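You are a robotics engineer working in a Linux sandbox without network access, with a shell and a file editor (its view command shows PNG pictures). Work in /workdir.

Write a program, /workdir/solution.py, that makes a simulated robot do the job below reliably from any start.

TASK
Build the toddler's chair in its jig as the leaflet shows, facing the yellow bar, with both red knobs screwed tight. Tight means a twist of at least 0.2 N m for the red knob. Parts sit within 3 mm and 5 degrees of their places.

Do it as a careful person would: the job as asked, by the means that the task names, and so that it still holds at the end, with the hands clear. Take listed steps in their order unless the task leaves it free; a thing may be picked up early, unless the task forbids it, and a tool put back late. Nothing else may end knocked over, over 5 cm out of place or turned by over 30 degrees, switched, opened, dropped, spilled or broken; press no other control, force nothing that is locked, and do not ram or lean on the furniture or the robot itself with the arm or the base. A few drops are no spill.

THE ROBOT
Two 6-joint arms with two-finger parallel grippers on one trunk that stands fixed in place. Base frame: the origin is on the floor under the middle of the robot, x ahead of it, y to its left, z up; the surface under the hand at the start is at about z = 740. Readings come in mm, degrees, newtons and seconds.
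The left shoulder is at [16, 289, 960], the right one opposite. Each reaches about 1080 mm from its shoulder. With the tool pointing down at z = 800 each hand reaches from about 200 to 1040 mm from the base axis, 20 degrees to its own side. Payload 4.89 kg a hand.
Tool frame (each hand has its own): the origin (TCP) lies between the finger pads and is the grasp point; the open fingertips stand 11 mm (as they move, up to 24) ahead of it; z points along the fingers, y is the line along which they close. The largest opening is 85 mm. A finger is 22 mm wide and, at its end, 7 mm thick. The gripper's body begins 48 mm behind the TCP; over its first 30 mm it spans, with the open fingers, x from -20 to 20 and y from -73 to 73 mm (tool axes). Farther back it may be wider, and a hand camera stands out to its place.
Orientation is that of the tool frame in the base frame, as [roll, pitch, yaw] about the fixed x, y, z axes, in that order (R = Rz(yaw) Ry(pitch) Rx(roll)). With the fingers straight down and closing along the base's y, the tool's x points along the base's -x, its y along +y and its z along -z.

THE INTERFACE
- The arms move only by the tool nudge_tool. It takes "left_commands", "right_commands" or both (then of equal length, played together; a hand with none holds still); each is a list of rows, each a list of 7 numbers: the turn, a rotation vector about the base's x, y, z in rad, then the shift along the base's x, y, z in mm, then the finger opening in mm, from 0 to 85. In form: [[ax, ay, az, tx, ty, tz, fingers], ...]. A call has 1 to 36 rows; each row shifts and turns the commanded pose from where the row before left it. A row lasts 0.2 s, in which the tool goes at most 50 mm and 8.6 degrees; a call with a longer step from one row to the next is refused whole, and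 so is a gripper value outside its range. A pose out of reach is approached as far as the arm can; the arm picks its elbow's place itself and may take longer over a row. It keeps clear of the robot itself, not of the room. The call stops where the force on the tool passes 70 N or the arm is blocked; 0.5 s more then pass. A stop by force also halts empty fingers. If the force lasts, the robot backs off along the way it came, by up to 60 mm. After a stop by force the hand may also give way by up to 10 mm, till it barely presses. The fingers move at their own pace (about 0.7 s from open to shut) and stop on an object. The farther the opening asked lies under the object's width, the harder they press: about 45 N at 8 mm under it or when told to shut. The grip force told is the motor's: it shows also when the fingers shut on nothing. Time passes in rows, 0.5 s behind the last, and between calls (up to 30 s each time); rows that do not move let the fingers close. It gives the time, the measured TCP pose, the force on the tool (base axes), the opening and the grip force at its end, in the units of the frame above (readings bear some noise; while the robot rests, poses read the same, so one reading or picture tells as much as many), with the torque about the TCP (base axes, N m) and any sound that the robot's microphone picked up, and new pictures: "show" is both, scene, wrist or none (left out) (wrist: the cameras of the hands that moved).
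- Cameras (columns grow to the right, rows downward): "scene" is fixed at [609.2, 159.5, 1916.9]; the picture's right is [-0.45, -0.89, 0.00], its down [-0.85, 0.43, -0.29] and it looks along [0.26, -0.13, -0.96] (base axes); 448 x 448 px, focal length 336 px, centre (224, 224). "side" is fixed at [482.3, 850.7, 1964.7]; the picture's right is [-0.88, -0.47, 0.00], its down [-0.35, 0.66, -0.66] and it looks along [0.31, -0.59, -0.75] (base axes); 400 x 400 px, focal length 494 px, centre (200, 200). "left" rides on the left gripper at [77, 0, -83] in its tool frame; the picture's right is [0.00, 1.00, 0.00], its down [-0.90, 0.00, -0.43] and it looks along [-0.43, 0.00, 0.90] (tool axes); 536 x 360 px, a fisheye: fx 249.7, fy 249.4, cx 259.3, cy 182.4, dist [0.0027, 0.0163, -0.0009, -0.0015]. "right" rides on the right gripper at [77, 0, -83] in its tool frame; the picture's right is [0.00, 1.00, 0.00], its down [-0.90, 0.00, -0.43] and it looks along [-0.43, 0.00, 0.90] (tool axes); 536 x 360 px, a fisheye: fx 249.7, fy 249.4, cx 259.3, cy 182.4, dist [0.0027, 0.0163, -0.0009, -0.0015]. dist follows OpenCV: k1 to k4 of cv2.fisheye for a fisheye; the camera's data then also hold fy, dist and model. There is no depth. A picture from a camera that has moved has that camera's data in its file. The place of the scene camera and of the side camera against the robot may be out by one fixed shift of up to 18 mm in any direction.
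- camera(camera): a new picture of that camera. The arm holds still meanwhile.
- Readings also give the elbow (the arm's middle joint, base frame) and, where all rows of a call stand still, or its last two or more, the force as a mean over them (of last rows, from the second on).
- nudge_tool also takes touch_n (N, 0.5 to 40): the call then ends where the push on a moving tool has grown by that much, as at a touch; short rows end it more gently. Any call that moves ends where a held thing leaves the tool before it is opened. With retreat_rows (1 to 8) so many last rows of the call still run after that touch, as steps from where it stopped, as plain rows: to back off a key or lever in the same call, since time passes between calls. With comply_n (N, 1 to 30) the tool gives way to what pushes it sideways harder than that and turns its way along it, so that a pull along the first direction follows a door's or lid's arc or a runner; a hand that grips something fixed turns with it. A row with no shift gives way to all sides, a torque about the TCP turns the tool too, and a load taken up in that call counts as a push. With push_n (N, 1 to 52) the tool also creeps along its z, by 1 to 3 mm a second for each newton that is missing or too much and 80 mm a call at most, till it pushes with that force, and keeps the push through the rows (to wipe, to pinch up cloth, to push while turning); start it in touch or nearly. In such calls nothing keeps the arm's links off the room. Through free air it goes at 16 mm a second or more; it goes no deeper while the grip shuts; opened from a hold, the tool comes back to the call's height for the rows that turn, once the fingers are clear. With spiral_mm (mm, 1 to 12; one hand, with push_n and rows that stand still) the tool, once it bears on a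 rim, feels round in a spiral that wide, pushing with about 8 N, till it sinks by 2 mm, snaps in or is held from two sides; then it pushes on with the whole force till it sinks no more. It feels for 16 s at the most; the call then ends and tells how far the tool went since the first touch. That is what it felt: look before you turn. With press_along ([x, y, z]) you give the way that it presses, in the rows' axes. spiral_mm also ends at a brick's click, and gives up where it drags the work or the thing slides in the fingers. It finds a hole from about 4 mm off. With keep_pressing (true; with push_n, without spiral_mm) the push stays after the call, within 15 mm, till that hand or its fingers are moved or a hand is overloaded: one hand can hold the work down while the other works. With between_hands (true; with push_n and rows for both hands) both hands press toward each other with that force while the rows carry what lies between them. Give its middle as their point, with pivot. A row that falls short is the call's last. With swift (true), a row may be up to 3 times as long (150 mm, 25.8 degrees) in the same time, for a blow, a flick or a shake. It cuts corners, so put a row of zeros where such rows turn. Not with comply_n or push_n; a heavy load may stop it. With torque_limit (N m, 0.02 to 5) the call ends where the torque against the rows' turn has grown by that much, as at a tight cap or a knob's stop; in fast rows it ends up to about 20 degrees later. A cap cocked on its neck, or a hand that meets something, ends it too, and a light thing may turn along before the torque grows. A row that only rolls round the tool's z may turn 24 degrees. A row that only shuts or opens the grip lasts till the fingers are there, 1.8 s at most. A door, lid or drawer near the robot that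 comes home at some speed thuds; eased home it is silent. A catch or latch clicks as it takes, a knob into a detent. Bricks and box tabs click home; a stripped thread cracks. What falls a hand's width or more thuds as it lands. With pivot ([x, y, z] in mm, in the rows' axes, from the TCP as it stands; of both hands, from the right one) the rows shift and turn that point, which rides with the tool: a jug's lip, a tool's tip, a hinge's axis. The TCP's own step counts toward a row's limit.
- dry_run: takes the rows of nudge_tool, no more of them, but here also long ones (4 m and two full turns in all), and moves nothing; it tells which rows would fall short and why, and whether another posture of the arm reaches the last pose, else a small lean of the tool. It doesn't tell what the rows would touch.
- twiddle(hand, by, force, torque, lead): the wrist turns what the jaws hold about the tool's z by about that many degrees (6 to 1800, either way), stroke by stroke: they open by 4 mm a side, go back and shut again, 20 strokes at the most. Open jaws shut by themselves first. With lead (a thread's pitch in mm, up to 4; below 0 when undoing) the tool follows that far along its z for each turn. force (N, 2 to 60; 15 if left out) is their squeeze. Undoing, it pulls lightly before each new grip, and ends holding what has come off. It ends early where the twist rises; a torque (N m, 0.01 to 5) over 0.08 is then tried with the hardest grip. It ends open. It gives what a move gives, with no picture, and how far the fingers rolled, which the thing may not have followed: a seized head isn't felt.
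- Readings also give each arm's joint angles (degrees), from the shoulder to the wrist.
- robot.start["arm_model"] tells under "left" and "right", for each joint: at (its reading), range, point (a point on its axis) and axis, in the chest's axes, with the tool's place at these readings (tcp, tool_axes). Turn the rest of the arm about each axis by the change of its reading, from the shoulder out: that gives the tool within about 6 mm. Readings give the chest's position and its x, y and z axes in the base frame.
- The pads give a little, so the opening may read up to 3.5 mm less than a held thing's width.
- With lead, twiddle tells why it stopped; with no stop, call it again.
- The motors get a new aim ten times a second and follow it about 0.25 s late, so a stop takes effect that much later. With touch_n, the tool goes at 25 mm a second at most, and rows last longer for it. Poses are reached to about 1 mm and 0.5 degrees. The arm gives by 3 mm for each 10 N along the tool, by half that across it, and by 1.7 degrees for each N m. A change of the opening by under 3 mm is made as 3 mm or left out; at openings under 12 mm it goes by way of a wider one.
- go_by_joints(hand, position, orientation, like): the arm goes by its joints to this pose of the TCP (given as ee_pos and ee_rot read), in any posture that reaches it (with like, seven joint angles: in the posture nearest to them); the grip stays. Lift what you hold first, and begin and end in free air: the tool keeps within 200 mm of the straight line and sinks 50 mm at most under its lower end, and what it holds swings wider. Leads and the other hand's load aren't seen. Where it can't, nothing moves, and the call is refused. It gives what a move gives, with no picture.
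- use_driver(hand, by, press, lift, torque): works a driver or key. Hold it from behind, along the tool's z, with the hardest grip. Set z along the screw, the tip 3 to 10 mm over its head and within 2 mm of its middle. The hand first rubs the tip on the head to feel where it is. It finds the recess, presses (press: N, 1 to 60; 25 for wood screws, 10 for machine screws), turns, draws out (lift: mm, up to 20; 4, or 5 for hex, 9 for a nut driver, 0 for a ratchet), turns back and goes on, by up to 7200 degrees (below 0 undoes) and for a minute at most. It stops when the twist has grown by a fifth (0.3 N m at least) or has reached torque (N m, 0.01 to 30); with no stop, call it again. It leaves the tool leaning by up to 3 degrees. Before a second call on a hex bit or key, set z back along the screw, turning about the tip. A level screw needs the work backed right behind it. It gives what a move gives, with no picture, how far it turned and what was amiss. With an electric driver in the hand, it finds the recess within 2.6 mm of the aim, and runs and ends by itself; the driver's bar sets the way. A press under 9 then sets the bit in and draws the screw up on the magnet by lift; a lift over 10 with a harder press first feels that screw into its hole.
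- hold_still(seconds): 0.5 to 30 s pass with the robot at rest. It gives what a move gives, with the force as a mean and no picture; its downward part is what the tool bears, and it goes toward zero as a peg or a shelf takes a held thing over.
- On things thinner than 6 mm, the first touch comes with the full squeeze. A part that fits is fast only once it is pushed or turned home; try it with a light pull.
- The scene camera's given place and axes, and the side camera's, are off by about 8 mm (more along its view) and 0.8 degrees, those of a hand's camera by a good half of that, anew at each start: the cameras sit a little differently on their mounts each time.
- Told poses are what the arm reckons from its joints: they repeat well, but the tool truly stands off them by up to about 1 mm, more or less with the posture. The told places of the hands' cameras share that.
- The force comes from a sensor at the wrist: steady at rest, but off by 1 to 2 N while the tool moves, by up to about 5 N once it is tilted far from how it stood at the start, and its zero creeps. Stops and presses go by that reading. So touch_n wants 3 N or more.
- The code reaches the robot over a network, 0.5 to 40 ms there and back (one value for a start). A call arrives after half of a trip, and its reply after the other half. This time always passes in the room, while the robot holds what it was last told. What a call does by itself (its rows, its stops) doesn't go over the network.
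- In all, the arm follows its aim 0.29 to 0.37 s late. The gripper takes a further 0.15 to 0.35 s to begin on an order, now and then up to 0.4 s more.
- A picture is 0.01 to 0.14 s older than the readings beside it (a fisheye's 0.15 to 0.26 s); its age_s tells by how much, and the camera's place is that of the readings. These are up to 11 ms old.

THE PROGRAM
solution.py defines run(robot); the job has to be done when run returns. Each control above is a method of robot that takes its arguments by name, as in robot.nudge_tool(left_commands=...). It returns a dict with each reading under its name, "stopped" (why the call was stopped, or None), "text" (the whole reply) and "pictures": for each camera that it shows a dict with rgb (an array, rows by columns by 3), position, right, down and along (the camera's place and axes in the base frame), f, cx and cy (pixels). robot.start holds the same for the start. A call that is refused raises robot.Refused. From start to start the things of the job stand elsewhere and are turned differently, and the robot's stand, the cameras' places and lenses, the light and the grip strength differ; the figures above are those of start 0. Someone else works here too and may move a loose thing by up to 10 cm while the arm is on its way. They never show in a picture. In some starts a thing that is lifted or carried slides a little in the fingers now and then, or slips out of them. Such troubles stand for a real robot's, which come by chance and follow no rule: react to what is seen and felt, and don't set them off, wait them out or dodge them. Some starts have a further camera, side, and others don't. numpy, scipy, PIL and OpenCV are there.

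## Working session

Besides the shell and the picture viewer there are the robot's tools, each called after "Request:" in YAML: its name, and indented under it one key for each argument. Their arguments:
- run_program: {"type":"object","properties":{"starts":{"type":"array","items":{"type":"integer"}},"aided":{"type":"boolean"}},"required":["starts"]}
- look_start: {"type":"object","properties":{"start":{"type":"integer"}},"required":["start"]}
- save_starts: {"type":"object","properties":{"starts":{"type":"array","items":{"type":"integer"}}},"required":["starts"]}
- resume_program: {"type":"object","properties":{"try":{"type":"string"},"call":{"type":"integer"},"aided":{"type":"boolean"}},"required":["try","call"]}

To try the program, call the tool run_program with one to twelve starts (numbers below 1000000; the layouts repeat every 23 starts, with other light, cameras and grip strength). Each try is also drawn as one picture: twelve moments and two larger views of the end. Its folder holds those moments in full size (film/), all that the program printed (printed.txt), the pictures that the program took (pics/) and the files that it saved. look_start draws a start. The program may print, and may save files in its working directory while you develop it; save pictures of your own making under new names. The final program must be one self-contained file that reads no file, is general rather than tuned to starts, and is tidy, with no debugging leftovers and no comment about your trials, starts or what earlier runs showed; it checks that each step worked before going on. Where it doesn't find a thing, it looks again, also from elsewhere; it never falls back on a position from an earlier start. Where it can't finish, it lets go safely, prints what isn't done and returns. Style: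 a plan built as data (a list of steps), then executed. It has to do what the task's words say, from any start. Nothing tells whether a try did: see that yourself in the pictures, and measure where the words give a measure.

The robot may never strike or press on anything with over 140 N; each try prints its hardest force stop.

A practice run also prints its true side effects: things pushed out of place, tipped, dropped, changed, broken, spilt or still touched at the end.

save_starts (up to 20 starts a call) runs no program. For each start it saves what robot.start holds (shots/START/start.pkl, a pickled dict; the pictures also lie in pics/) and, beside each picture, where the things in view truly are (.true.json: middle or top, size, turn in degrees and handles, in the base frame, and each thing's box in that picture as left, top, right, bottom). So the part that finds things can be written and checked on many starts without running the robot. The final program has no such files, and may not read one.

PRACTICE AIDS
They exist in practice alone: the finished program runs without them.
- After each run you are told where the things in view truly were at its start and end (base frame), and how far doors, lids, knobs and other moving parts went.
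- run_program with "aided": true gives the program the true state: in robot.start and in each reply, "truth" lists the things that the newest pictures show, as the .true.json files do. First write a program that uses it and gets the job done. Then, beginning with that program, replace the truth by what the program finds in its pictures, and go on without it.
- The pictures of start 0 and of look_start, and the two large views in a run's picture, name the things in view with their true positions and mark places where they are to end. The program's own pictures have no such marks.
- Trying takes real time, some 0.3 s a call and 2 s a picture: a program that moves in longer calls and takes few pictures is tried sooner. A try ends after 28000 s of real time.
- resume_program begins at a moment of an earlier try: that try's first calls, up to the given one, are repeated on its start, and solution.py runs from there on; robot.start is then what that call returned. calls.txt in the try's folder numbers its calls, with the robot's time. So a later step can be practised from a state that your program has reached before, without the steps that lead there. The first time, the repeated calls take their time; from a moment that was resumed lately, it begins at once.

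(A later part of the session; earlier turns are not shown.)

View /workdir/v/a.png

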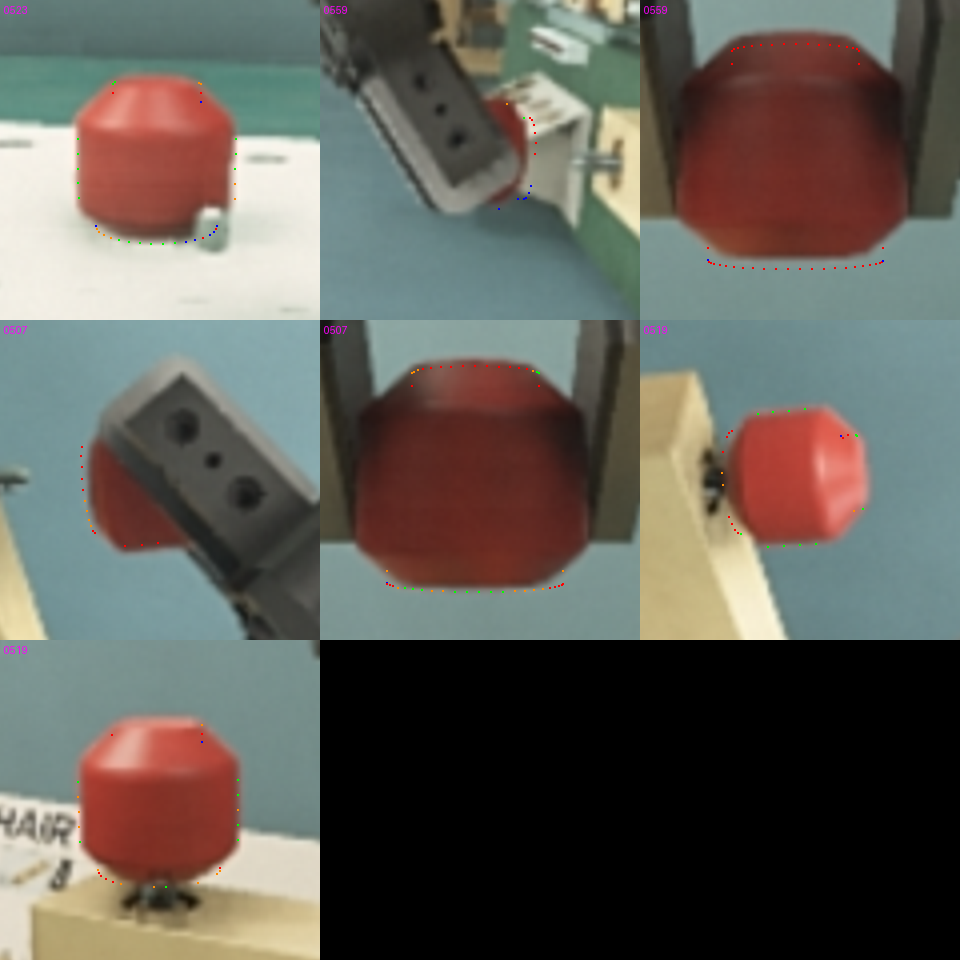

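```bash
cd /workdir && wc -l src/*.py hooks.py lib.py && cat src/a_geom.py src/b_parts.py
```

```text
  282 src/a_geom.py
   94 src/b_parts.py
  322 src/c_vision.py
   63 src/d_arm.py
  117 src/e_search.py
   81 src/f_grasp.py
  242 src/g_plan.py
   85 src/h_cell.py
  453 src/i_job.py
   42 src/j_run.py
   55 hooks.py
   56 lib.py
 1892 total
import collections
import copy
import functools
import itertools
import math

import cv2
import numpy as np
from scipy.ndimage import map_coordinates
from scipy.sparse.csgraph import dijkstra
from scipy.spatial.transform import Rotation

# ---------------------------------------------------------------------------
# Poses (4 x 4 matrices, millimetres and degrees)
# ---------------------------------------------------------------------------

HANDS = ("left", "right")
UP = np.array([0.0, 0.0, 1.0])


def frame(position=(0, 0, 0), axes=None):
    pose = np.eye(4)
    pose[:3, 3] = position
    if axes is not None:
        pose[:3, :3] = axes
    return pose


def shift(x=0.0, y=0.0, z=0.0):
    return frame((x, y, z))


def turn(axis, degrees):
    i, j = {"x": (1, 2), "y": (2, 0), "z": (0, 1)}[axis]
    c, s = math.cos(math.radians(degrees)), math.sin(math.radians(degrees))
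    pose = np.eye(4)
    pose[i, i], pose[i, j], pose[j, i], pose[j, j] = c, -s, s, c
    return pose


def inverse(pose):
    return frame(-pose[:3, :3].T @ pose[:3, 3], pose[:3, :3].T)


def apply(pose, points):
    return np.asarray(points, float) @ pose[:3, :3].T + pose[:3, 3]


def twist(steps):
    """The poses of steps, each a shift (mm) and a rotation vector (rad)."""
    poses = np.tile(np.eye(4), steps.shape[:-1] + (1, 1))
    poses[..., :3, :3], poses[..., :3, 3] = Rotation.from_rotvec(steps[..., 3:]).as_matrix(), steps[..., :3]
    return poses


def rotation_between(start, end):
    return Rotation.from_matrix(end[:3, :3] @ start[:3, :3].T).as_rotvec()


def gap_between(a, b):
    """Distance and angle between two poses."""
    return np.linalg.norm(a[:3, 3] - b[:3, 3]), math.degrees(np.linalg.norm(rotation_between(a, b)))


def between(start, end, shares):
    """Poses at these shares of the straight way from start to end."""
    shares = np.reshape(shares, (-1, 1))
    poses = np.tile(start, (len(shares), 1, 1))
    poses[:, :3, :3] = Rotation.from_rotvec(shares * rotation_between(start, end)).as_matrix() @ start[:3, :3]
    poses[:, :3, 3] += shares * (end[:3, 3] - start[:3, 3])
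    return poses


def line(start, end, step=8.0, swing=3.0):
    """Poses on the straight way from start to end, at most step mm and swing degrees apart."""
    distance, angle = gap_between(start, end)
    return between(start, end, np.linspace(0, 1, 1 + max(1, math.ceil(max(distance / step, angle / swing)))))


def about(point, rotation):
    """The motion that makes a rotation about a point."""
    return frame(point) @ rotation @ frame(-np.asarray(point, float))


def heading(pose):
    return math.degrees(math.atan2(pose[1, 0], pose[0, 0]))


def lean(pose):
    return math.degrees(math.acos(min(1.0, max(-1.0, pose[2, 2]))))


def other(hand):
    return HANDS[1 - HANDS.index(hand)]


def without(things, *gone):
    return [thing for thing in things if thing not in gone]


def unit(vectors):
    return vectors / (np.linalg.norm(vectors, axis=-1, keepdims=True) + 1e-12)


def dot(a, b):
    return np.einsum("...k,...k->...", a, b)


def tool_pose(position, azimuth=0.0, tilt=0.0, roll=0.0):
    """Fingers leaning by tilt from straight down towards azimuth; at roll 0 the camera trails."""
    return frame(position) @ turn("z", azimuth) @ turn("y", 180 - tilt) @ turn("z", roll)


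# ---------------------------------------------------------------------------
# Shapes, made of boxes and cylinders
# ---------------------------------------------------------------------------

WOOD, TABLE, GREY, WHITE, YELLOW, RED, METAL, ROBOT, HOLE, UNKNOWN = range(10)


class Solid:
    def __init__(self, pose, half, material, is_round=False, edges=True):
        self.pose, self.half, self.material = pose, np.array(half, float), material
        self.is_round, self.edges = is_round, edges

    def skin(self):
        """Points that cover the surface."""
        xs, ys, zs = (np.linspace(-h, h, 2 + int(h / 3.6)) for h in self.half)
        if self.is_round:
            a = np.linspace(0, 2 * math.pi, 6 + int(self.half[0] * 0.8), endpoint=False)
            ring = self.half[0] * np.c_[np.cos(a), np.sin(a)]
            cap = [(x, y) for x in xs for y in ys if math.hypot(x, y) < self.half[0]]
        else:
            ring = [(x, y) for x in xs for y in ys if x in xs[[0, -1]] or y in ys[[0, -1]]]
            cap = list(itertools.product(xs[1:-1], ys[1:-1]))
        return apply(self.pose, [(*p, z) for p in ring for z in zs] + [(*p, z) for p in cap for z in zs[[0, -1]]])

    def edge_samples(self, eye, spacing):
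        """Points and tangents on the edges, and on the outline of a round side as seen from eye."""
        points, tangents = [], []
        if self.is_round:
            radius, height = self.half[0], self.half[2]
            a = np.linspace(0, 2 * math.pi, max(12, int(9 * radius / spacing)), endpoint=False)
            for z in (-height, height) if self.edges != "sides" else ():
                points.append(np.c_[radius * np.cos(a), radius * np.sin(a), np.full(len(a), z)])
                tangents.append(np.c_[-np.sin(a), np.cos(a), np.zeros(len(a))])
            x, y, _ = apply(inverse(self.pose), eye)
            for side in (-1, 1) if self.material != HOLE else ():
                a = math.atan2(y, x) + side * math.acos(min(1.0, radius / (math.hypot(x, y) + 1e-9)))
                z = stations(height, spacing)
                points.append(np.c_[np.tile([radius * math.cos(a), radius * math.sin(a)], (len(z), 1)), z])
                tangents.append(np.tile(UP, (len(z), 1)))
        else:
            for axis, signs in itertools.product(range(3), itertools.product((-1, 1), repeat=2)):
                places = stations(self.half[axis], spacing)
                points.append(np.tile(self.half * np.insert(signs, axis, 0), (len(places), 1)))
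                points[-1][:, axis] = places
                tangents.append(np.tile(np.eye(3)[axis], (len(places), 1)))
        return apply(self.pose, np.vstack(points)), np.vstack(tangents) @ self.pose[:3, :3].T


def stations(half, spacing):
    """Sample places along an edge, kept off its corners."""
    count = max(1, round((2 * half - 2) / spacing))
    return ((np.arange(count) + 0.5) / count * 2 - 1) * max(half - 1, 0)


def box(x, y, z, material=WOOD, edges=True):
    """A box from its ranges; a single number is a width about zero."""
    ranges = np.array([(-r / 2, r / 2) if np.isscalar(r) else sorted(r) for r in (x, y, z)], float)
    return Solid(frame(ranges.mean(1)), (ranges[:, 1] - ranges[:, 0]) / 2, material, False, edges)


def rod(diameter, z, at=(0, 0), material=WOOD, edges=True):
    half = (diameter / 2, diameter / 2, abs(z[1] - z[0]) / 2)
    return Solid(shift(at[0], at[1], (z[0] + z[1]) / 2), half, material, True, edges)


class Body:
    """Surface points gathered in bunches, with a ball round each bunch and one round all."""

    def __init__(self, points):
        label = np.unique(np.floor(points / 24), axis=0, return_inverse=True)[1].ravel()
        sizes = np.bincount(label)
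        self.points = np.array([np.resize(points[label == k], (sizes.max(), 3)) for k in range(len(sizes))])
        self.centres = (self.points.min(1) + self.points.max(1)) / 2
        self.radii = np.linalg.norm(self.points - self.centres[:, None], axis=2).max(1)
        self.middle = (points.min(0) + points.max(0)) / 2
        self.radius = np.linalg.norm(points - self.middle, axis=1).max()


class Shape:
    def __init__(self, solids, holes=()):
        self.solids, self.holes = list(solids), list(holes)

    def skin(self):
        return np.vstack([solid.skin() for solid in self.solids])

    def body(self):
        return Body(self.skin)

    def core(self):
        """Some points spread evenly through the inside."""
        points = np.random.default_rng(0).uniform(self.skin.min(0), self.skin.max(0), (2000, 3))
        return points[Solids([(Thing(None, None, self), np.eye(4))]).distances(points).min(0) < 0][:300]

    def edge_samples(self, eye, spacing):
        samples = [solid.edge_samples(eye, spacing) for solid in self.solids + self.holes if solid.edges]
        return tuple(np.vstack(column) for column in zip(*samples))


class Thing:
    """A shape with a pose: in the base frame, or in the tool frame of the hand that holds it."""

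    def __init__(self, kind, pose, shape=None, hand=None):
        self.kind, self.pose, self.shape, self.hand = kind, pose, shape or SHAPES[kind], hand


class Solids:
    """The solids of several (thing, pose) pairs as arrays, for rays and distances."""

    def __init__(self, posed, holes=False):
        rows = [(index, pose @ s.pose, s) for index, (thing, pose) in enumerate(posed)
                for s in (thing.shape.holes if holes else thing.shape.solids)]
        poses = np.array([r[1] for r in rows]).reshape(-1, 4, 4)
        self.owner = np.array([r[0] for r in rows], int)
        self.axes, self.centre = poses[:, :3, :3], poses[:, :3, 3]
        self.half = np.array([r[2].half for r in rows]).reshape(-1, 3)
        self.is_round = np.array([r[2].is_round for r in rows], bool)
        self.material = np.array([r[2].material for r in rows], int)

    def distances(self, points, which=slice(None)):
        """Signed distances, as chosen solids by points; each solid may have points of its own."""
        local = np.abs((points - self.centre[which][:, None]) @ self.axes[which])
        is_round = self.is_round[which]
        local[is_round, :, 0] = np.hypot(local[is_round, :, 0], local[is_round, :, 1])
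        local[is_round, :, 1] = -1e3
        over = local - self.half[which][:, None]
        outside = np.maximum(over, 0)
        return np.sqrt(np.einsum("spk,spk->sp", outside, outside)) + np.minimum(over.max(2), 0)

    def clearances(self, body, poses, limit):
        """How far the body stays from all solids at each pose, up to limit."""
        result = np.full(len(poses), float(limit))
        axes, places = poses[:, :3, :3].transpose(0, 2, 1), poses[:, None, :3, 3]
        solid, pose = np.nonzero(self.distances((body.middle @ axes) + places[:, 0]) < body.radius + limit)
        pair, bunch = np.nonzero(self.distances(body.centres @ axes[pose] + places[pose], solid) < body.radii + limit)
        solid, pose = solid[pair], pose[pair]
        np.minimum.at(result, pose, self.distances(body.points[bunch] @ axes[pose] + places[pose], solid).min(1))
        return result

    def cast(self, eye, rays):
        """For each ray: distance of the first hit, its solid (-1 for none) and how far the face looks up."""
        best, index, facing = np.full(len(rays), np.inf), np.full(len(rays), -1), np.zeros(len(rays))
        towards = self.centre - eye
        ahead = rays @ towards.T
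        size = np.einsum("sk,sk->s", self.half, self.half)
        near = np.einsum("sk,sk->s", towards, towards) - np.maximum(ahead, 0) ** 2 < size
        for s in np.flatnonzero(near.any(0)):
            which = np.flatnonzero(near[:, s])
            origin, d = -towards[s] @ self.axes[s], rays[which] @ self.axes[s]
            d[np.abs(d) < 1e-9] = 1e-9
            t0, t1 = (-self.half[s] - origin) / d, (self.half[s] - origin) / d
            enter, leave = np.minimum(t0, t1), np.maximum(t0, t1)
            if self.is_round[s]:
                a, b = d[:, 0] ** 2 + d[:, 1] ** 2, d[:, :2] @ origin[:2]
                disc = b * b - a * (origin[:2] @ origin[:2] - self.half[s, 0] ** 2)
                root = np.sqrt(np.maximum(disc, 0))
                enter[:, :2] = np.where(disc > 0, (-b - root) / a, np.inf)[:, None]
                leave[:, :2] = ((-b + root) / a)[:, None]
            face, t = enter.argmax(1), enter.max(1)
            hit = (t < leave.min(1)) & (t > 0) & (t < best[which])
            up = -np.sign(d[np.arange(len(d)), face]) * self.axes[s][2, face]
            if self.is_round[s]:
                side = (origin[:2] + np.where(hit, t, 0)[:, None] * d[:, :2]) @ self.axes[s][2, :2] / self.half[s, 0]
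                up = np.where(face < 2, side, up)
            which = which[hit]
            best[which], index[which], facing[which] = t[hit], s, up[hit]
        return best, index, facing


# ---------------------------------------------------------------------------
# The kit. Each part has z up and its origin in the middle of its underside.
# The jig's x points from the yellow bar to the chair's back.
# ---------------------------------------------------------------------------

TABLE_Z = 740.0
LEG_SPOTS = [(70, 85), (70, -85), (-70, 85), (-70, -85)]
BACK_X, POST_Y, SPINDLE_Y = 101.0, (96.0, -96.0), (48.0, 0.0, -48.0)
SEAT_X = 10.0
RACK_SOCKETS = ([("leg", shift(-36, y, 8)) for y in (130, 64, -2, -68)]
                + [("post", shift(36, y, 7)) for y in (130, 64)]
                + [("spindle", shift(36, y, 7)) for y in (-7, -69, -131)])


def bore(diameter, z, at=(0, 0)):
    return rod(diameter, z, at, HOLE)


SHAPES = {
    "leaflet": Shape([Solid(turn("y", 30) @ shift(1.5, 0, 153), (1.5, 215, 153), WHITE),
                      box((2, 150), 426, (0, 1), WHITE, False)]),
    "jig": Shape([box(200, 236, (0, 26), GREY), box((-116, -100), 120, (0, 28), YELLOW)],
                 [bore(29, (6, 26), at) for at in LEG_SPOTS]),
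    "rack": Shape([box((-60, 59), (-160, 156), (0, 22), WHITE), box((-118, -60), (-160, -108), (0, 22), WHITE)]),
    "stand": Shape([box(174, (44, 58), (0, 22), WHITE), box(174, (-58, -44), (0, 22), WHITE),
                    box(60, 88, (0, 3), METAL, False)]),
    "leg": Shape([rod(28, (0, 50)), rod(22, (50, 133.5)), rod(15, (133.5, 149.5))]),
    "side": Shape([box(180, 36, (0, 8)), box((12.5, 90), 36, (8, 16)), box((-90, -12.5), 36, (8, 16))],
                  [bore(23, (0, 16), (x, 0)) for x in (-70, 70)]),
    "cross": Shape([box(226, 24, (8, 16)), box(133, 24, (0, 8)), box((103.5, 113), 24, (0, 8)),
                    box((-113, -103.5), 24, (0, 8))]),
    "seat": Shape([box(220, 232, (0, 16))],
                  [bore(15.5, (0, 16), (x - SEAT_X, y)) for x, y in LEG_SPOTS]
                  + [bore(10.4, (0, 16), (BACK_X - SEAT_X, y)) for y in SPINDLE_Y]
                  + [Solid(shift(BACK_X - SEAT_X, y, 8), (7.4, 7.4, 8), HOLE) for y in POST_Y]),
    "post": Shape([box(14, 14, (0, 15)), box(22, 22, (15, 165)), rod(13, (165, 197)),
                   rod(5.5, (197, 211), material=METAL)]),
    "spindle": Shape([rod(10, (1, 15)), rod(15.4, (15, 40)), rod(17, (40, 65), edges="sides"),
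                      rod(17.8, (65, 115), edges="sides"), rod(17, (115, 140), edges="sides"),
                      rod(15.4, (140, 165)), rod(10, (165, 179))]),
    "rail": Shape([box(232, 24, (0, 34))],
                  [bore(14, (0, 34), (x, 0)) for x in POST_Y] + [bore(11, (0, 15), (x, 0)) for x in SPINDLE_Y]),
    "knob": Shape([rod(27, (3, 18), material=RED, edges="sides"), rod(21, (0, 3), material=RED),
                   rod(21, (18, 22), material=RED, edges=False), rod(15, (22, 25), material=RED)]),
}
KIT = {"seat": 1, "leg": 4, "post": 2, "spindle": 3, "side": 2, "cross": 1, "rail": 1, "knob": 2}
PEGS, BARS = ("leg", "post", "spindle"), ("side", "cross", "rail")
SYMMETRY = {"leg": 24, "side": 2, "cross": 2, "seat": 1, "spindle": 24, "post": 4, "rail": 2, "knob": 24}

# The attitudes in which each part can rest, the usual one first.
TIPS = {kind: [turn("x", angle) for angle in angles] for kind, angles in {
    "leg": (0, 92), "post": (0, 90), "spindle": (0, 90), "side": (0, 180, 90), "cross": (0, 180, 90),
    "rail": (0, 90, 180), "seat": (0, 180), "knob": (0, 180, 90)}.items()}


def misplacement(kind, pose, goal):
    """Distance and angle by which a part is off a goal, whichever of its like turns it has."""
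    middle = frame(SHAPES[kind].body.middle)
    angles = [gap_between(pose, goal @ turn("z", 360 * k / SYMMETRY[kind]))[1] for k in range(SYMMETRY[kind])]
    tilt = lean(inverse(goal) @ pose)
    return gap_between(pose @ middle, goal @ middle)[0], tilt if SYMMETRY[kind] > 4 else min(angles)


def pad_tip(opening):
    """How far the fingertips stand ahead of the TCP."""
    return math.sqrt(57.15 ** 2 - (opening / 2 - 5.3) ** 2) - 32.6


def link(start, end, width, side):
    """A gripper link between two (y, z) points of the tool frame."""
    (y0, z0), (y1, z1) = start, end
    slope = math.degrees(math.atan2(z1 - z0, side * (y1 - y0)))
    pose = shift(0, side * (y0 + y1) / 2, (z0 + z1) / 2) @ turn("x", slope)
    return Solid(pose, (width / 2, math.hypot(y1 - y0, z1 - z0) / 2 + 4, 6.5), ROBOT)


@functools.lru_cache(maxsize=None)
def gripper_shape(opening):
    """The gripper with its camera, in the tool frame."""
    y, tip = opening / 2, pad_tip(opening)
    heel, openings = tip - 37.5, (0, 25, 40, 85)
    knuckle = np.interp(opening, openings, (56, 61, 62.5, 63)), -np.interp(opening, openings, (67, 74, 78, 90))
    solids = [box(36, 44, (-70, -48), ROBOT), box(40, 86, (-105, -64), ROBOT), rod(76, (-200, -104), material=ROBOT),
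              box((-57, -30), 34, (-125, -83), ROBOT),
              Solid(shift(82, 0, -100) @ turn("y", -25), (14, 17, 13), ROBOT),
              Solid(shift(53, 0, -118) @ turn("y", -25), (18, 12, 5), ROBOT)]
    for side in (-1, 1):
        solids += [box(22, (side * y, side * (y + 7)), (heel, tip), ROBOT),
                   box(20, (side * (y + 7), side * (y + 13)), (heel, tip - 6), ROBOT),
                   link((y + 7, heel - 4), (y + 27, heel - 12), 29, side),
                   link((y + 27, heel - 12), knuckle, 29, side), link((y + 7, heel - 7), (13, -85), 40, side)]
    return Shape(solids)
```

```bash
cd /workdir && cat src/c_vision.py
```

```text
# ---------------------------------------------------------------------------
# Vision: the edges of the shapes are fitted to the colour edges of pictures
# ---------------------------------------------------------------------------

# Ranges of log red/green, log blue/green and log green, counted from the colour of the table.
LOOKS = {WOOD: ((0.72, 1.3), (-0.95, -0.03), (-1.0, 9)), TABLE: ((-9, 0.28), (-0.2, 0.08), (-2.3, 0.7)),
         GREY: ((0.33, 0.7), (0.07, 0.3), (-1.4, 0.4)), WHITE: ((0.55, 0.95), (-0.05, 0.25), (0.0, 9)),
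         YELLOW: ((0.6, 1.3), (-9, -0.95), (-0.7, 9)), RED: ((1.45, 9), (-0.6, 0.3), (-3, 1))}
LOOK_SLACK = (0.1, 0.06, 0.4)


class Offset:
    """A small unknown pose: of a tool against its told pose, or of a camera against its told place."""

    def __init__(self):
        self.pose = np.eye(4)


class Camera(Offset):
    table_colour = None


class View:
    """One picture of a hand's camera, with the told tool poses, their offsets and the robot's shape at that moment."""

    def __init__(self, picture, hand, camera, tools, offsets, robot):
        self.picture, self.hand, self.camera = picture, hand, camera
        self.tools, self.offsets, self.robot = tools, offsets, robot
        axes = np.array([picture["right"], picture["down"], picture["along"]], float).T
        self.mount = inverse(tools[hand]) @ frame(picture["position"], Rotation.from_matrix(axes).as_matrix())
        self.light = cv2.GaussianBlur((np.asarray(picture["rgb"], np.float32) / 255) ** 2.2, (0, 0), 0.6)
        red, green, blue = np.log(self.light + 0.004).transpose(2, 0, 1)
        self.colour = np.dstack([red - green, blue - green, green])

    def likeness(self):
        """How much each pixel looks like each material."""
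        colour = self.colour - self.camera.table_colour
        burnt = self.light[..., 1] > 0.97
        colour[burnt, 1] = np.minimum(colour[burnt, 1], -0.04)
        likeness = np.ones(colour.shape[:2] + (UNKNOWN + 1,), np.float32)
        for material, ranges in LOOKS.items():
            low, high = np.array(ranges, np.float32).T
            beyond = np.maximum(np.maximum(low - colour, colour - high), 0) / np.float32(LOOK_SLACK)
            likeness[..., material] = np.exp(-dot(beyond, beyond))
        return likeness

    def imagined(self, tools, offsets, robot):
        """The same camera with the arms elsewhere, to foresee what it would show."""
        view = copy.copy(self)
        view.tools, view.offsets, view.robot = tools, offsets, robot
        return view

    def tool(self, hand):
        return np.eye(4) if hand is None else self.tools[hand] @ self.offsets[hand].pose

    def eye(self):
        return self.tool(self.hand) @ self.mount @ self.camera.pose

    def pose_of(self, thing):
        return self.tool(thing.hand) @ thing.pose

    def bend(self, angle):
        return angle * np.polyval([*self.picture["dist"][::-1], 1.0], np.minimum(angle, 1.5) ** 2)

    def project(self, points):
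        p, local = self.picture, apply(inverse(self.eye()), points)
        radius = np.hypot(local[..., 0], local[..., 1]) + 1e-9
        scale = self.bend(np.arctan2(radius, local[..., 2])) / radius
        return local[..., :2] * scale[..., None] * (p["f"], p["fy"]) + (p["cx"], p["cy"])

    def rays(self, pixels):
        p, angles = self.picture, np.linspace(0, 1.5, 150)
        flat = (pixels - (p["cx"], p["cy"])) / (p["f"], p["fy"])
        angle = np.interp(np.linalg.norm(flat, axis=-1), self.bend(angles), angles)[..., None]
        return np.concatenate([np.sin(angle) * unit(flat), np.cos(angle)], -1) @ self.eye()[:3, :3].T

    def covers(self, pixels, margin=4):
        (height, width), x, y = self.light.shape[:2], pixels[..., 0], pixels[..., 1]
        in_circle = np.hypot(x - self.picture["cx"], y - self.picture["cy"]) < 1.04 * self.picture["f"] - margin
        return in_circle & (x >= margin) & (y >= margin) & (x < width - 1 - margin) & (y < height - 1 - margin)

    def looks_like(self, pixels, material):
        height, width = self.light.shape[:2]
        x, y = np.clip(pixels[..., 0] + 0.5, 0, width - 1), np.clip(pixels[..., 1] + 0.5, 0, height - 1)
        return self.likeness[y.astype(int), x.astype(int), material]


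def sample(image, pixels):
    """The image at a two-dimensional array of pixels."""
    return cv2.remap(image, np.asarray(pixels, np.float32), None, cv2.INTER_LINEAR, borderMode=cv2.BORDER_REPLICATE)


class Expected:
    """What a view should show, given the things that are known."""

    def __init__(self, view, things):
        self.things = list(things) + view.robot
        posed = [(thing, view.pose_of(thing)) for thing in self.things]
        self.solids, self.holes = Solids(posed), Solids(posed, holes=True)
        self.eye = view.eye()[:3, 3]

    def along(self, rays):
        """Distance, index of the thing, material and shade that each ray meets."""
        distance, index, facing = self.solids.cast(self.eye, rays)
        owner = np.where(index < 0, -1, self.solids.owner[index])
        material = np.where(index < 0, UNKNOWN, self.solids.material[index])
        points = self.eye + rays * (np.minimum(distance, 1e5)[:, None] + 0.05)
        for thing in np.intersect1d(owner, self.holes.owner):
            which = np.flatnonzero(owner == thing)
            material[which[self.holes.distances(points[which], self.holes.owner == thing).min(0) < 0]] = HOLE
        return distance, owner, material, np.where(material == HOLE, -2.0, facing)


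class Evidence:
    """Where the views show some materials that the known things do not account for, and where they show none."""

    def __init__(self, views, things, materials, step=3):
        self.step, self.maps = step, []
        plain = without(LOOKS, *materials)
        for view in views:
            height, width = view.light.shape[:2]
            pixels = np.stack(np.meshgrid(np.arange(0, width, step), np.arange(0, height, step)), -1)
            rays, expected = view.rays(pixels).reshape(-1, 3), Expected(view, things)
            depth, owner, known, _ = (a.reshape(pixels.shape[:2]) for a in expected.along(rays))
            printed = np.array([thing.kind == "leaflet" for thing in expected.things])[owner]
            depth = np.float32(np.where(np.isin(known, plain) & ~printed & view.covers(pixels), depth, 0))
            looks = np.max([view.looks_like(pixels, material) for material in materials], 0)
            self.maps.append((view, rays, cv2.erode(depth, np.ones((3, 3))), looks * (1 - view.looks_like(pixels, known))))

    def at(self, points):
        """For a two-dimensional array of points: the weight of the views that speak for each, and of all that see it."""
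        ayes, votes = np.zeros((2, *points.shape[:2]), np.float32)
        for view, _, depth, looks in self.maps:
            pixels, away = view.project(points) / self.step, np.linalg.norm(points - view.eye()[:3, 3], axis=2)
            weight = (sample(depth, pixels) > 0.96 * away) * np.minimum(400 / away, 2) ** 2
            ayes += weight * sample(looks, pixels)
            votes += weight
        return ayes, votes

    def gain(self, thing):
        """By how many pixels the views are better explained with the thing, and how many it covers."""
        covered = []
        for view, rays, depth, looks in self.maps:
            distance = Solids([(thing, view.pose_of(thing))]).cast(view.eye()[:3, 3], rays)[0]
            covered += list(looks.ravel()[distance < depth.ravel()])
        return (2 * sum(covered) - len(covered)) * self.step ** 2, len(covered) * self.step ** 2


class Edges:
    """Samples of those edges of a thing that a view should show clearly, and where the picture has them."""

    def __init__(self, view, thing, expected):
        self.view, self.thing = view, thing
        pose, eye, focal = view.pose_of(thing), expected.eye, view.picture["f"]
        spacing = 4 * max(np.linalg.norm(apply(pose, thing.shape.body.middle) - eye), 110) / focal
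        local, tangents = thing.shape.edge_samples(apply(inverse(pose), eye), min(spacing, 8.0))
        keep = view.covers(view.project(apply(pose, local)))
        local, tangents = local[keep], tangents[keep] @ pose[:3, :3].T
        points = apply(pose, local)
        distance, rays = np.linalg.norm(points - eye, axis=1), unit(points - eye)
        across = unit(np.cross(rays, tangents))
        probes = unit(rays + np.array([-1.2, 1.2, -3.2, 3.2])[:, None, None] / focal * across).reshape(-1, 3)
        far, owner, material, shade = (a.reshape(4, -1) for a in expected.along(probes))
        own, slack = owner[:2] == expected.things.index(thing), 5 + 5 * distance / focal
        on_hole = (material[:2] == HOLE).any(0)
        by_shade = (material[0] == material[1]) | on_hole
        keep = (far[:2] > distance - slack).all(0) & (own & (far[:2] < distance + slack)).any(0)
        keep &= ((material[:2] == material[2:]) & (np.abs(shade[:2] - shade[2:]) < 0.5)).all(0)
        keep &= (material != ROBOT).all(0) & (own.all(0) | ~on_hole)
        keep &= ~by_shade | (np.abs(shade[1] - shade[0]) > 0.5)
        self.local, self.materials, self.on_hole = local[keep], material[:2, keep], on_hole[keep]
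        self.brighter = np.where(by_shade, np.sign(shade[1] - shade[0]), 0)[keep]
        self.is_crease = (own.all(0) & (material[0] == material[1]))[keep]
        self.found = view.project(points[keep])
        self.weight = np.where(by_shade | (material[:2] == UNKNOWN).any(0), 0.06, 0.3)[keep]
        way = unit(view.project(points[keep] + 0.1 * tangents[keep]) - self.found)
        self.normal = np.c_[-way[:, 1], way[:, 0]]
        self.normal *= np.sign(dot(view.project(points[keep] + 0.1 * across[keep]) - self.found, self.normal))[:, None]

    def points(self):
        return apply(self.view.pose_of(self.thing), self.local)

    def merit(self, pixels):
        """How much the picture looks like each sample's edge at these pixels (places by samples)."""
        before, behind = pixels - 2.3 * self.normal, pixels + 2.3 * self.normal
        change = np.sqrt(sample(self.view.light, behind)) - np.sqrt(sample(self.view.light, before))
        contrast = np.where(self.brighter == 0, np.linalg.norm(change, axis=-1), 0.58 * self.brighter * change.sum(-1))
        merit = np.sqrt(np.clip(contrast / 0.25, 0, 1))
        for side, material in zip((-self.normal, self.normal), self.materials):
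            merit *= 0.12 + 0.88 * np.maximum(*(self.view.looks_like(pixels + k * side, material) for k in (2.3, 3.7)))
        return merit

    def match(self, reach):
        """Find the picture's edge within reach pixels of each sample."""
        pixels = self.view.project(self.points())
        offsets = np.arange(-reach - 1.5, reach + 1.51, 0.5)
        lines = pixels + offsets[:, None, None] * self.normal
        profile = sum(sample(self.view.light, lines + k * self.normal[:, ::-1] * (1, -1)) for k in (-1, 0, 1))
        rise, offsets = np.linalg.norm(profile[4:] - profile[:-4], axis=2), offsets[3:-3]
        before, here, behind = rise[:-2], rise[1:-1], rise[2:]
        merit = np.where((here >= before) & (here > behind), self.merit(lines[3:-3]), 0)
        best = (merit * np.exp(-0.5 * (offsets[:, None] / reach) ** 2)).argmax(0), np.arange(len(pixels))
        summit = np.clip((before - behind) / np.minimum(before - 2 * here + behind, -1e-6), -1, 1)[best]
        self.found = pixels + (offsets[best[0]] + 0.25 * summit)[:, None] * self.normal
        self.weight = np.clip((merit[best] - 0.2) / 0.5, 0, 1) * np.where(self.is_crease, 0.5, 1.0)

    def misses(self):
        return dot(self.view.project(self.points()) - self.found, self.normal)

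    def confirmed(self):
        return (np.abs(self.misses()) < 1.3) & (self.weight > 0.05)

    def movers(self):
        """What moves these samples in the picture: (owner, its pivot in the base frame, sign)."""
        view, thing = self.view, self.thing
        movers = [(thing, view.tool(thing.hand) @ pivot_of(thing), 1), (view.camera, view.tool(view.hand) @ view.mount, -1),
                  (view.offsets[view.hand], view.tools[view.hand], -1)]
        return movers + ([(view.offsets[thing.hand], view.tools[thing.hand], 1)] if thing.hand else [])


def edges_of(views, chosen, things):
    expected = [Expected(view, things) for view in views]
    edges = [Edges(view, thing, scene) for view, scene in zip(views, expected) for thing in chosen]
    return [e for e in edges if len(e.local)]


def support(edges, thing):
    """The share of a thing's edge samples that the pictures confirm, and their number."""
    confirmed = np.concatenate([e.confirmed() for e in edges if e.thing is thing] + [[]])
    return confirmed.sum() / (len(confirmed) + 3), len(confirmed)


def pivot_of(owner):
    """A loose thing turns about its middle and the base's axes, all else about the frame that carries it."""
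    is_loose = isinstance(owner, Thing) and owner.hand is None
    return frame(apply(owner.pose, owner.shape.body.middle)) if is_loose else np.eye(4)


def spreads(x=0.0, y=0.0, z=0.0, roll=0.0, pitch=0.0, yaw=0.0):
    """How far a pose may be off along and about its pivot's axes; zero holds it fixed."""
    return np.array([x, y, z, *np.radians([roll, pitch, yaw])])


def slopes(points, directions, movers, free):
    """How far the points move along the directions for each spread of the free poses."""
    jacobian = np.zeros((len(points), len(free), 6))
    for owner, pivot, sign in movers:
        if owner in free:
            own = sign * directions @ pivot[:3, :3]
            jacobian[:, list(free).index(owner)] += np.c_[own, np.cross(apply(inverse(pivot), points), own)] * free[owner]
    return jacobian.reshape(len(points), -1)


def equations(edges, free, tolerance):
    """The normal equations for the free poses; misses over tolerance pixels count little."""
    system, pull = np.eye(6 * len(free)), np.zeros(6 * len(free))
    for e in edges:
        points = e.points()
        nudged = e.view.project(points + 0.02 * np.vstack([np.zeros(3), np.eye(3)])[:, None])
        jacobian = slopes(points, dot(nudged[1:] - nudged[0], e.normal).T / 0.02, e.movers(), free)
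        miss = dot(nudged[0] - e.found, e.normal)
        weight = e.weight / (1 + (miss / tolerance) ** 2) ** 2
        system += jacobian.T @ (weight[:, None] * jacobian)
        pull -= jacobian.T @ (weight * miss)
    return system, pull


def fit(views, chosen, free, things, reaches=(7, 4, 2.5)):
    """Move the poses in free (owner: spreads) till the chosen things match the views; returns their edges."""
    spent, edges = np.zeros(6 * len(free)), []
    for reach in reaches:
        edges = edges_of(views, chosen, things)
        for e in edges:
            e.match(reach)
        for scale in (0.6, 0.35, 0.2):
            system, pull = equations(edges, free, max(0.9, scale * reach))
            steps = np.linalg.solve(system, pull - spent)
            spent += steps
            for owner, step in zip(free, steps.reshape(-1, 6)):
                pivot = pivot_of(owner)
                owner.pose = pivot @ twist(step * free[owner]) @ inverse(pivot) @ owner.pose
    return edges


def doubt(edges, part, free):
    """How far off a fit to these edges would still leave the held part, in mm."""
    view = edges[0].view
    points = np.repeat(apply(view.pose_of(part), part.shape.body.centres), 3, 0)
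    movers = [(part, view.tool(part.hand), 1), (view.offsets[part.hand], view.tools[part.hand], 1)]
    jacobian = slopes(points, np.resize(np.diag([1, 1, 0.2]), points.shape), movers, free)
    return math.sqrt(3 * np.mean(dot(jacobian @ np.linalg.inv(equations(edges, free, 1.0)[0]), jacobian)))


def placed(poses, points):
    return points @ poses[:, :3, :3].transpose(0, 2, 1) + poses[:, None, :3, 3]


def stepped(thing, steps):
    """The poses of a thing after steps (shift and rotation vector about its pivot)."""
    pivot = pivot_of(thing)
    return pivot @ twist(steps) @ inverse(pivot) @ thing.pose


def sweep(views, thing, things, evidence, steps):
    """The poses after those steps that suit the edges best and that cover the evidence best."""
    poses = stepped(thing, steps)
    held = views[0].tool(thing.hand) @ poses
    merits = np.zeros(len(steps))
    for e in edges_of(views, [thing], things):
        pixels = e.view.project(placed(held, e.local))
        merits += (e.merit(pixels) * e.view.covers(pixels)).sum(1)
    ayes, votes = evidence.at(placed(held, thing.shape.core))
    return poses[merits.argmax()], poses[(2 * ayes - votes).sum(1).argmax()]


def grid(extent, step):
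    """All steps within extent (spreads) at the given spacing."""
    axes = [np.linspace(-e, e, 1 + 2 * round(e / s)) if e else [0.0] for e, s in zip(extent, step)]
    return np.array(list(itertools.product(*axes)))
```

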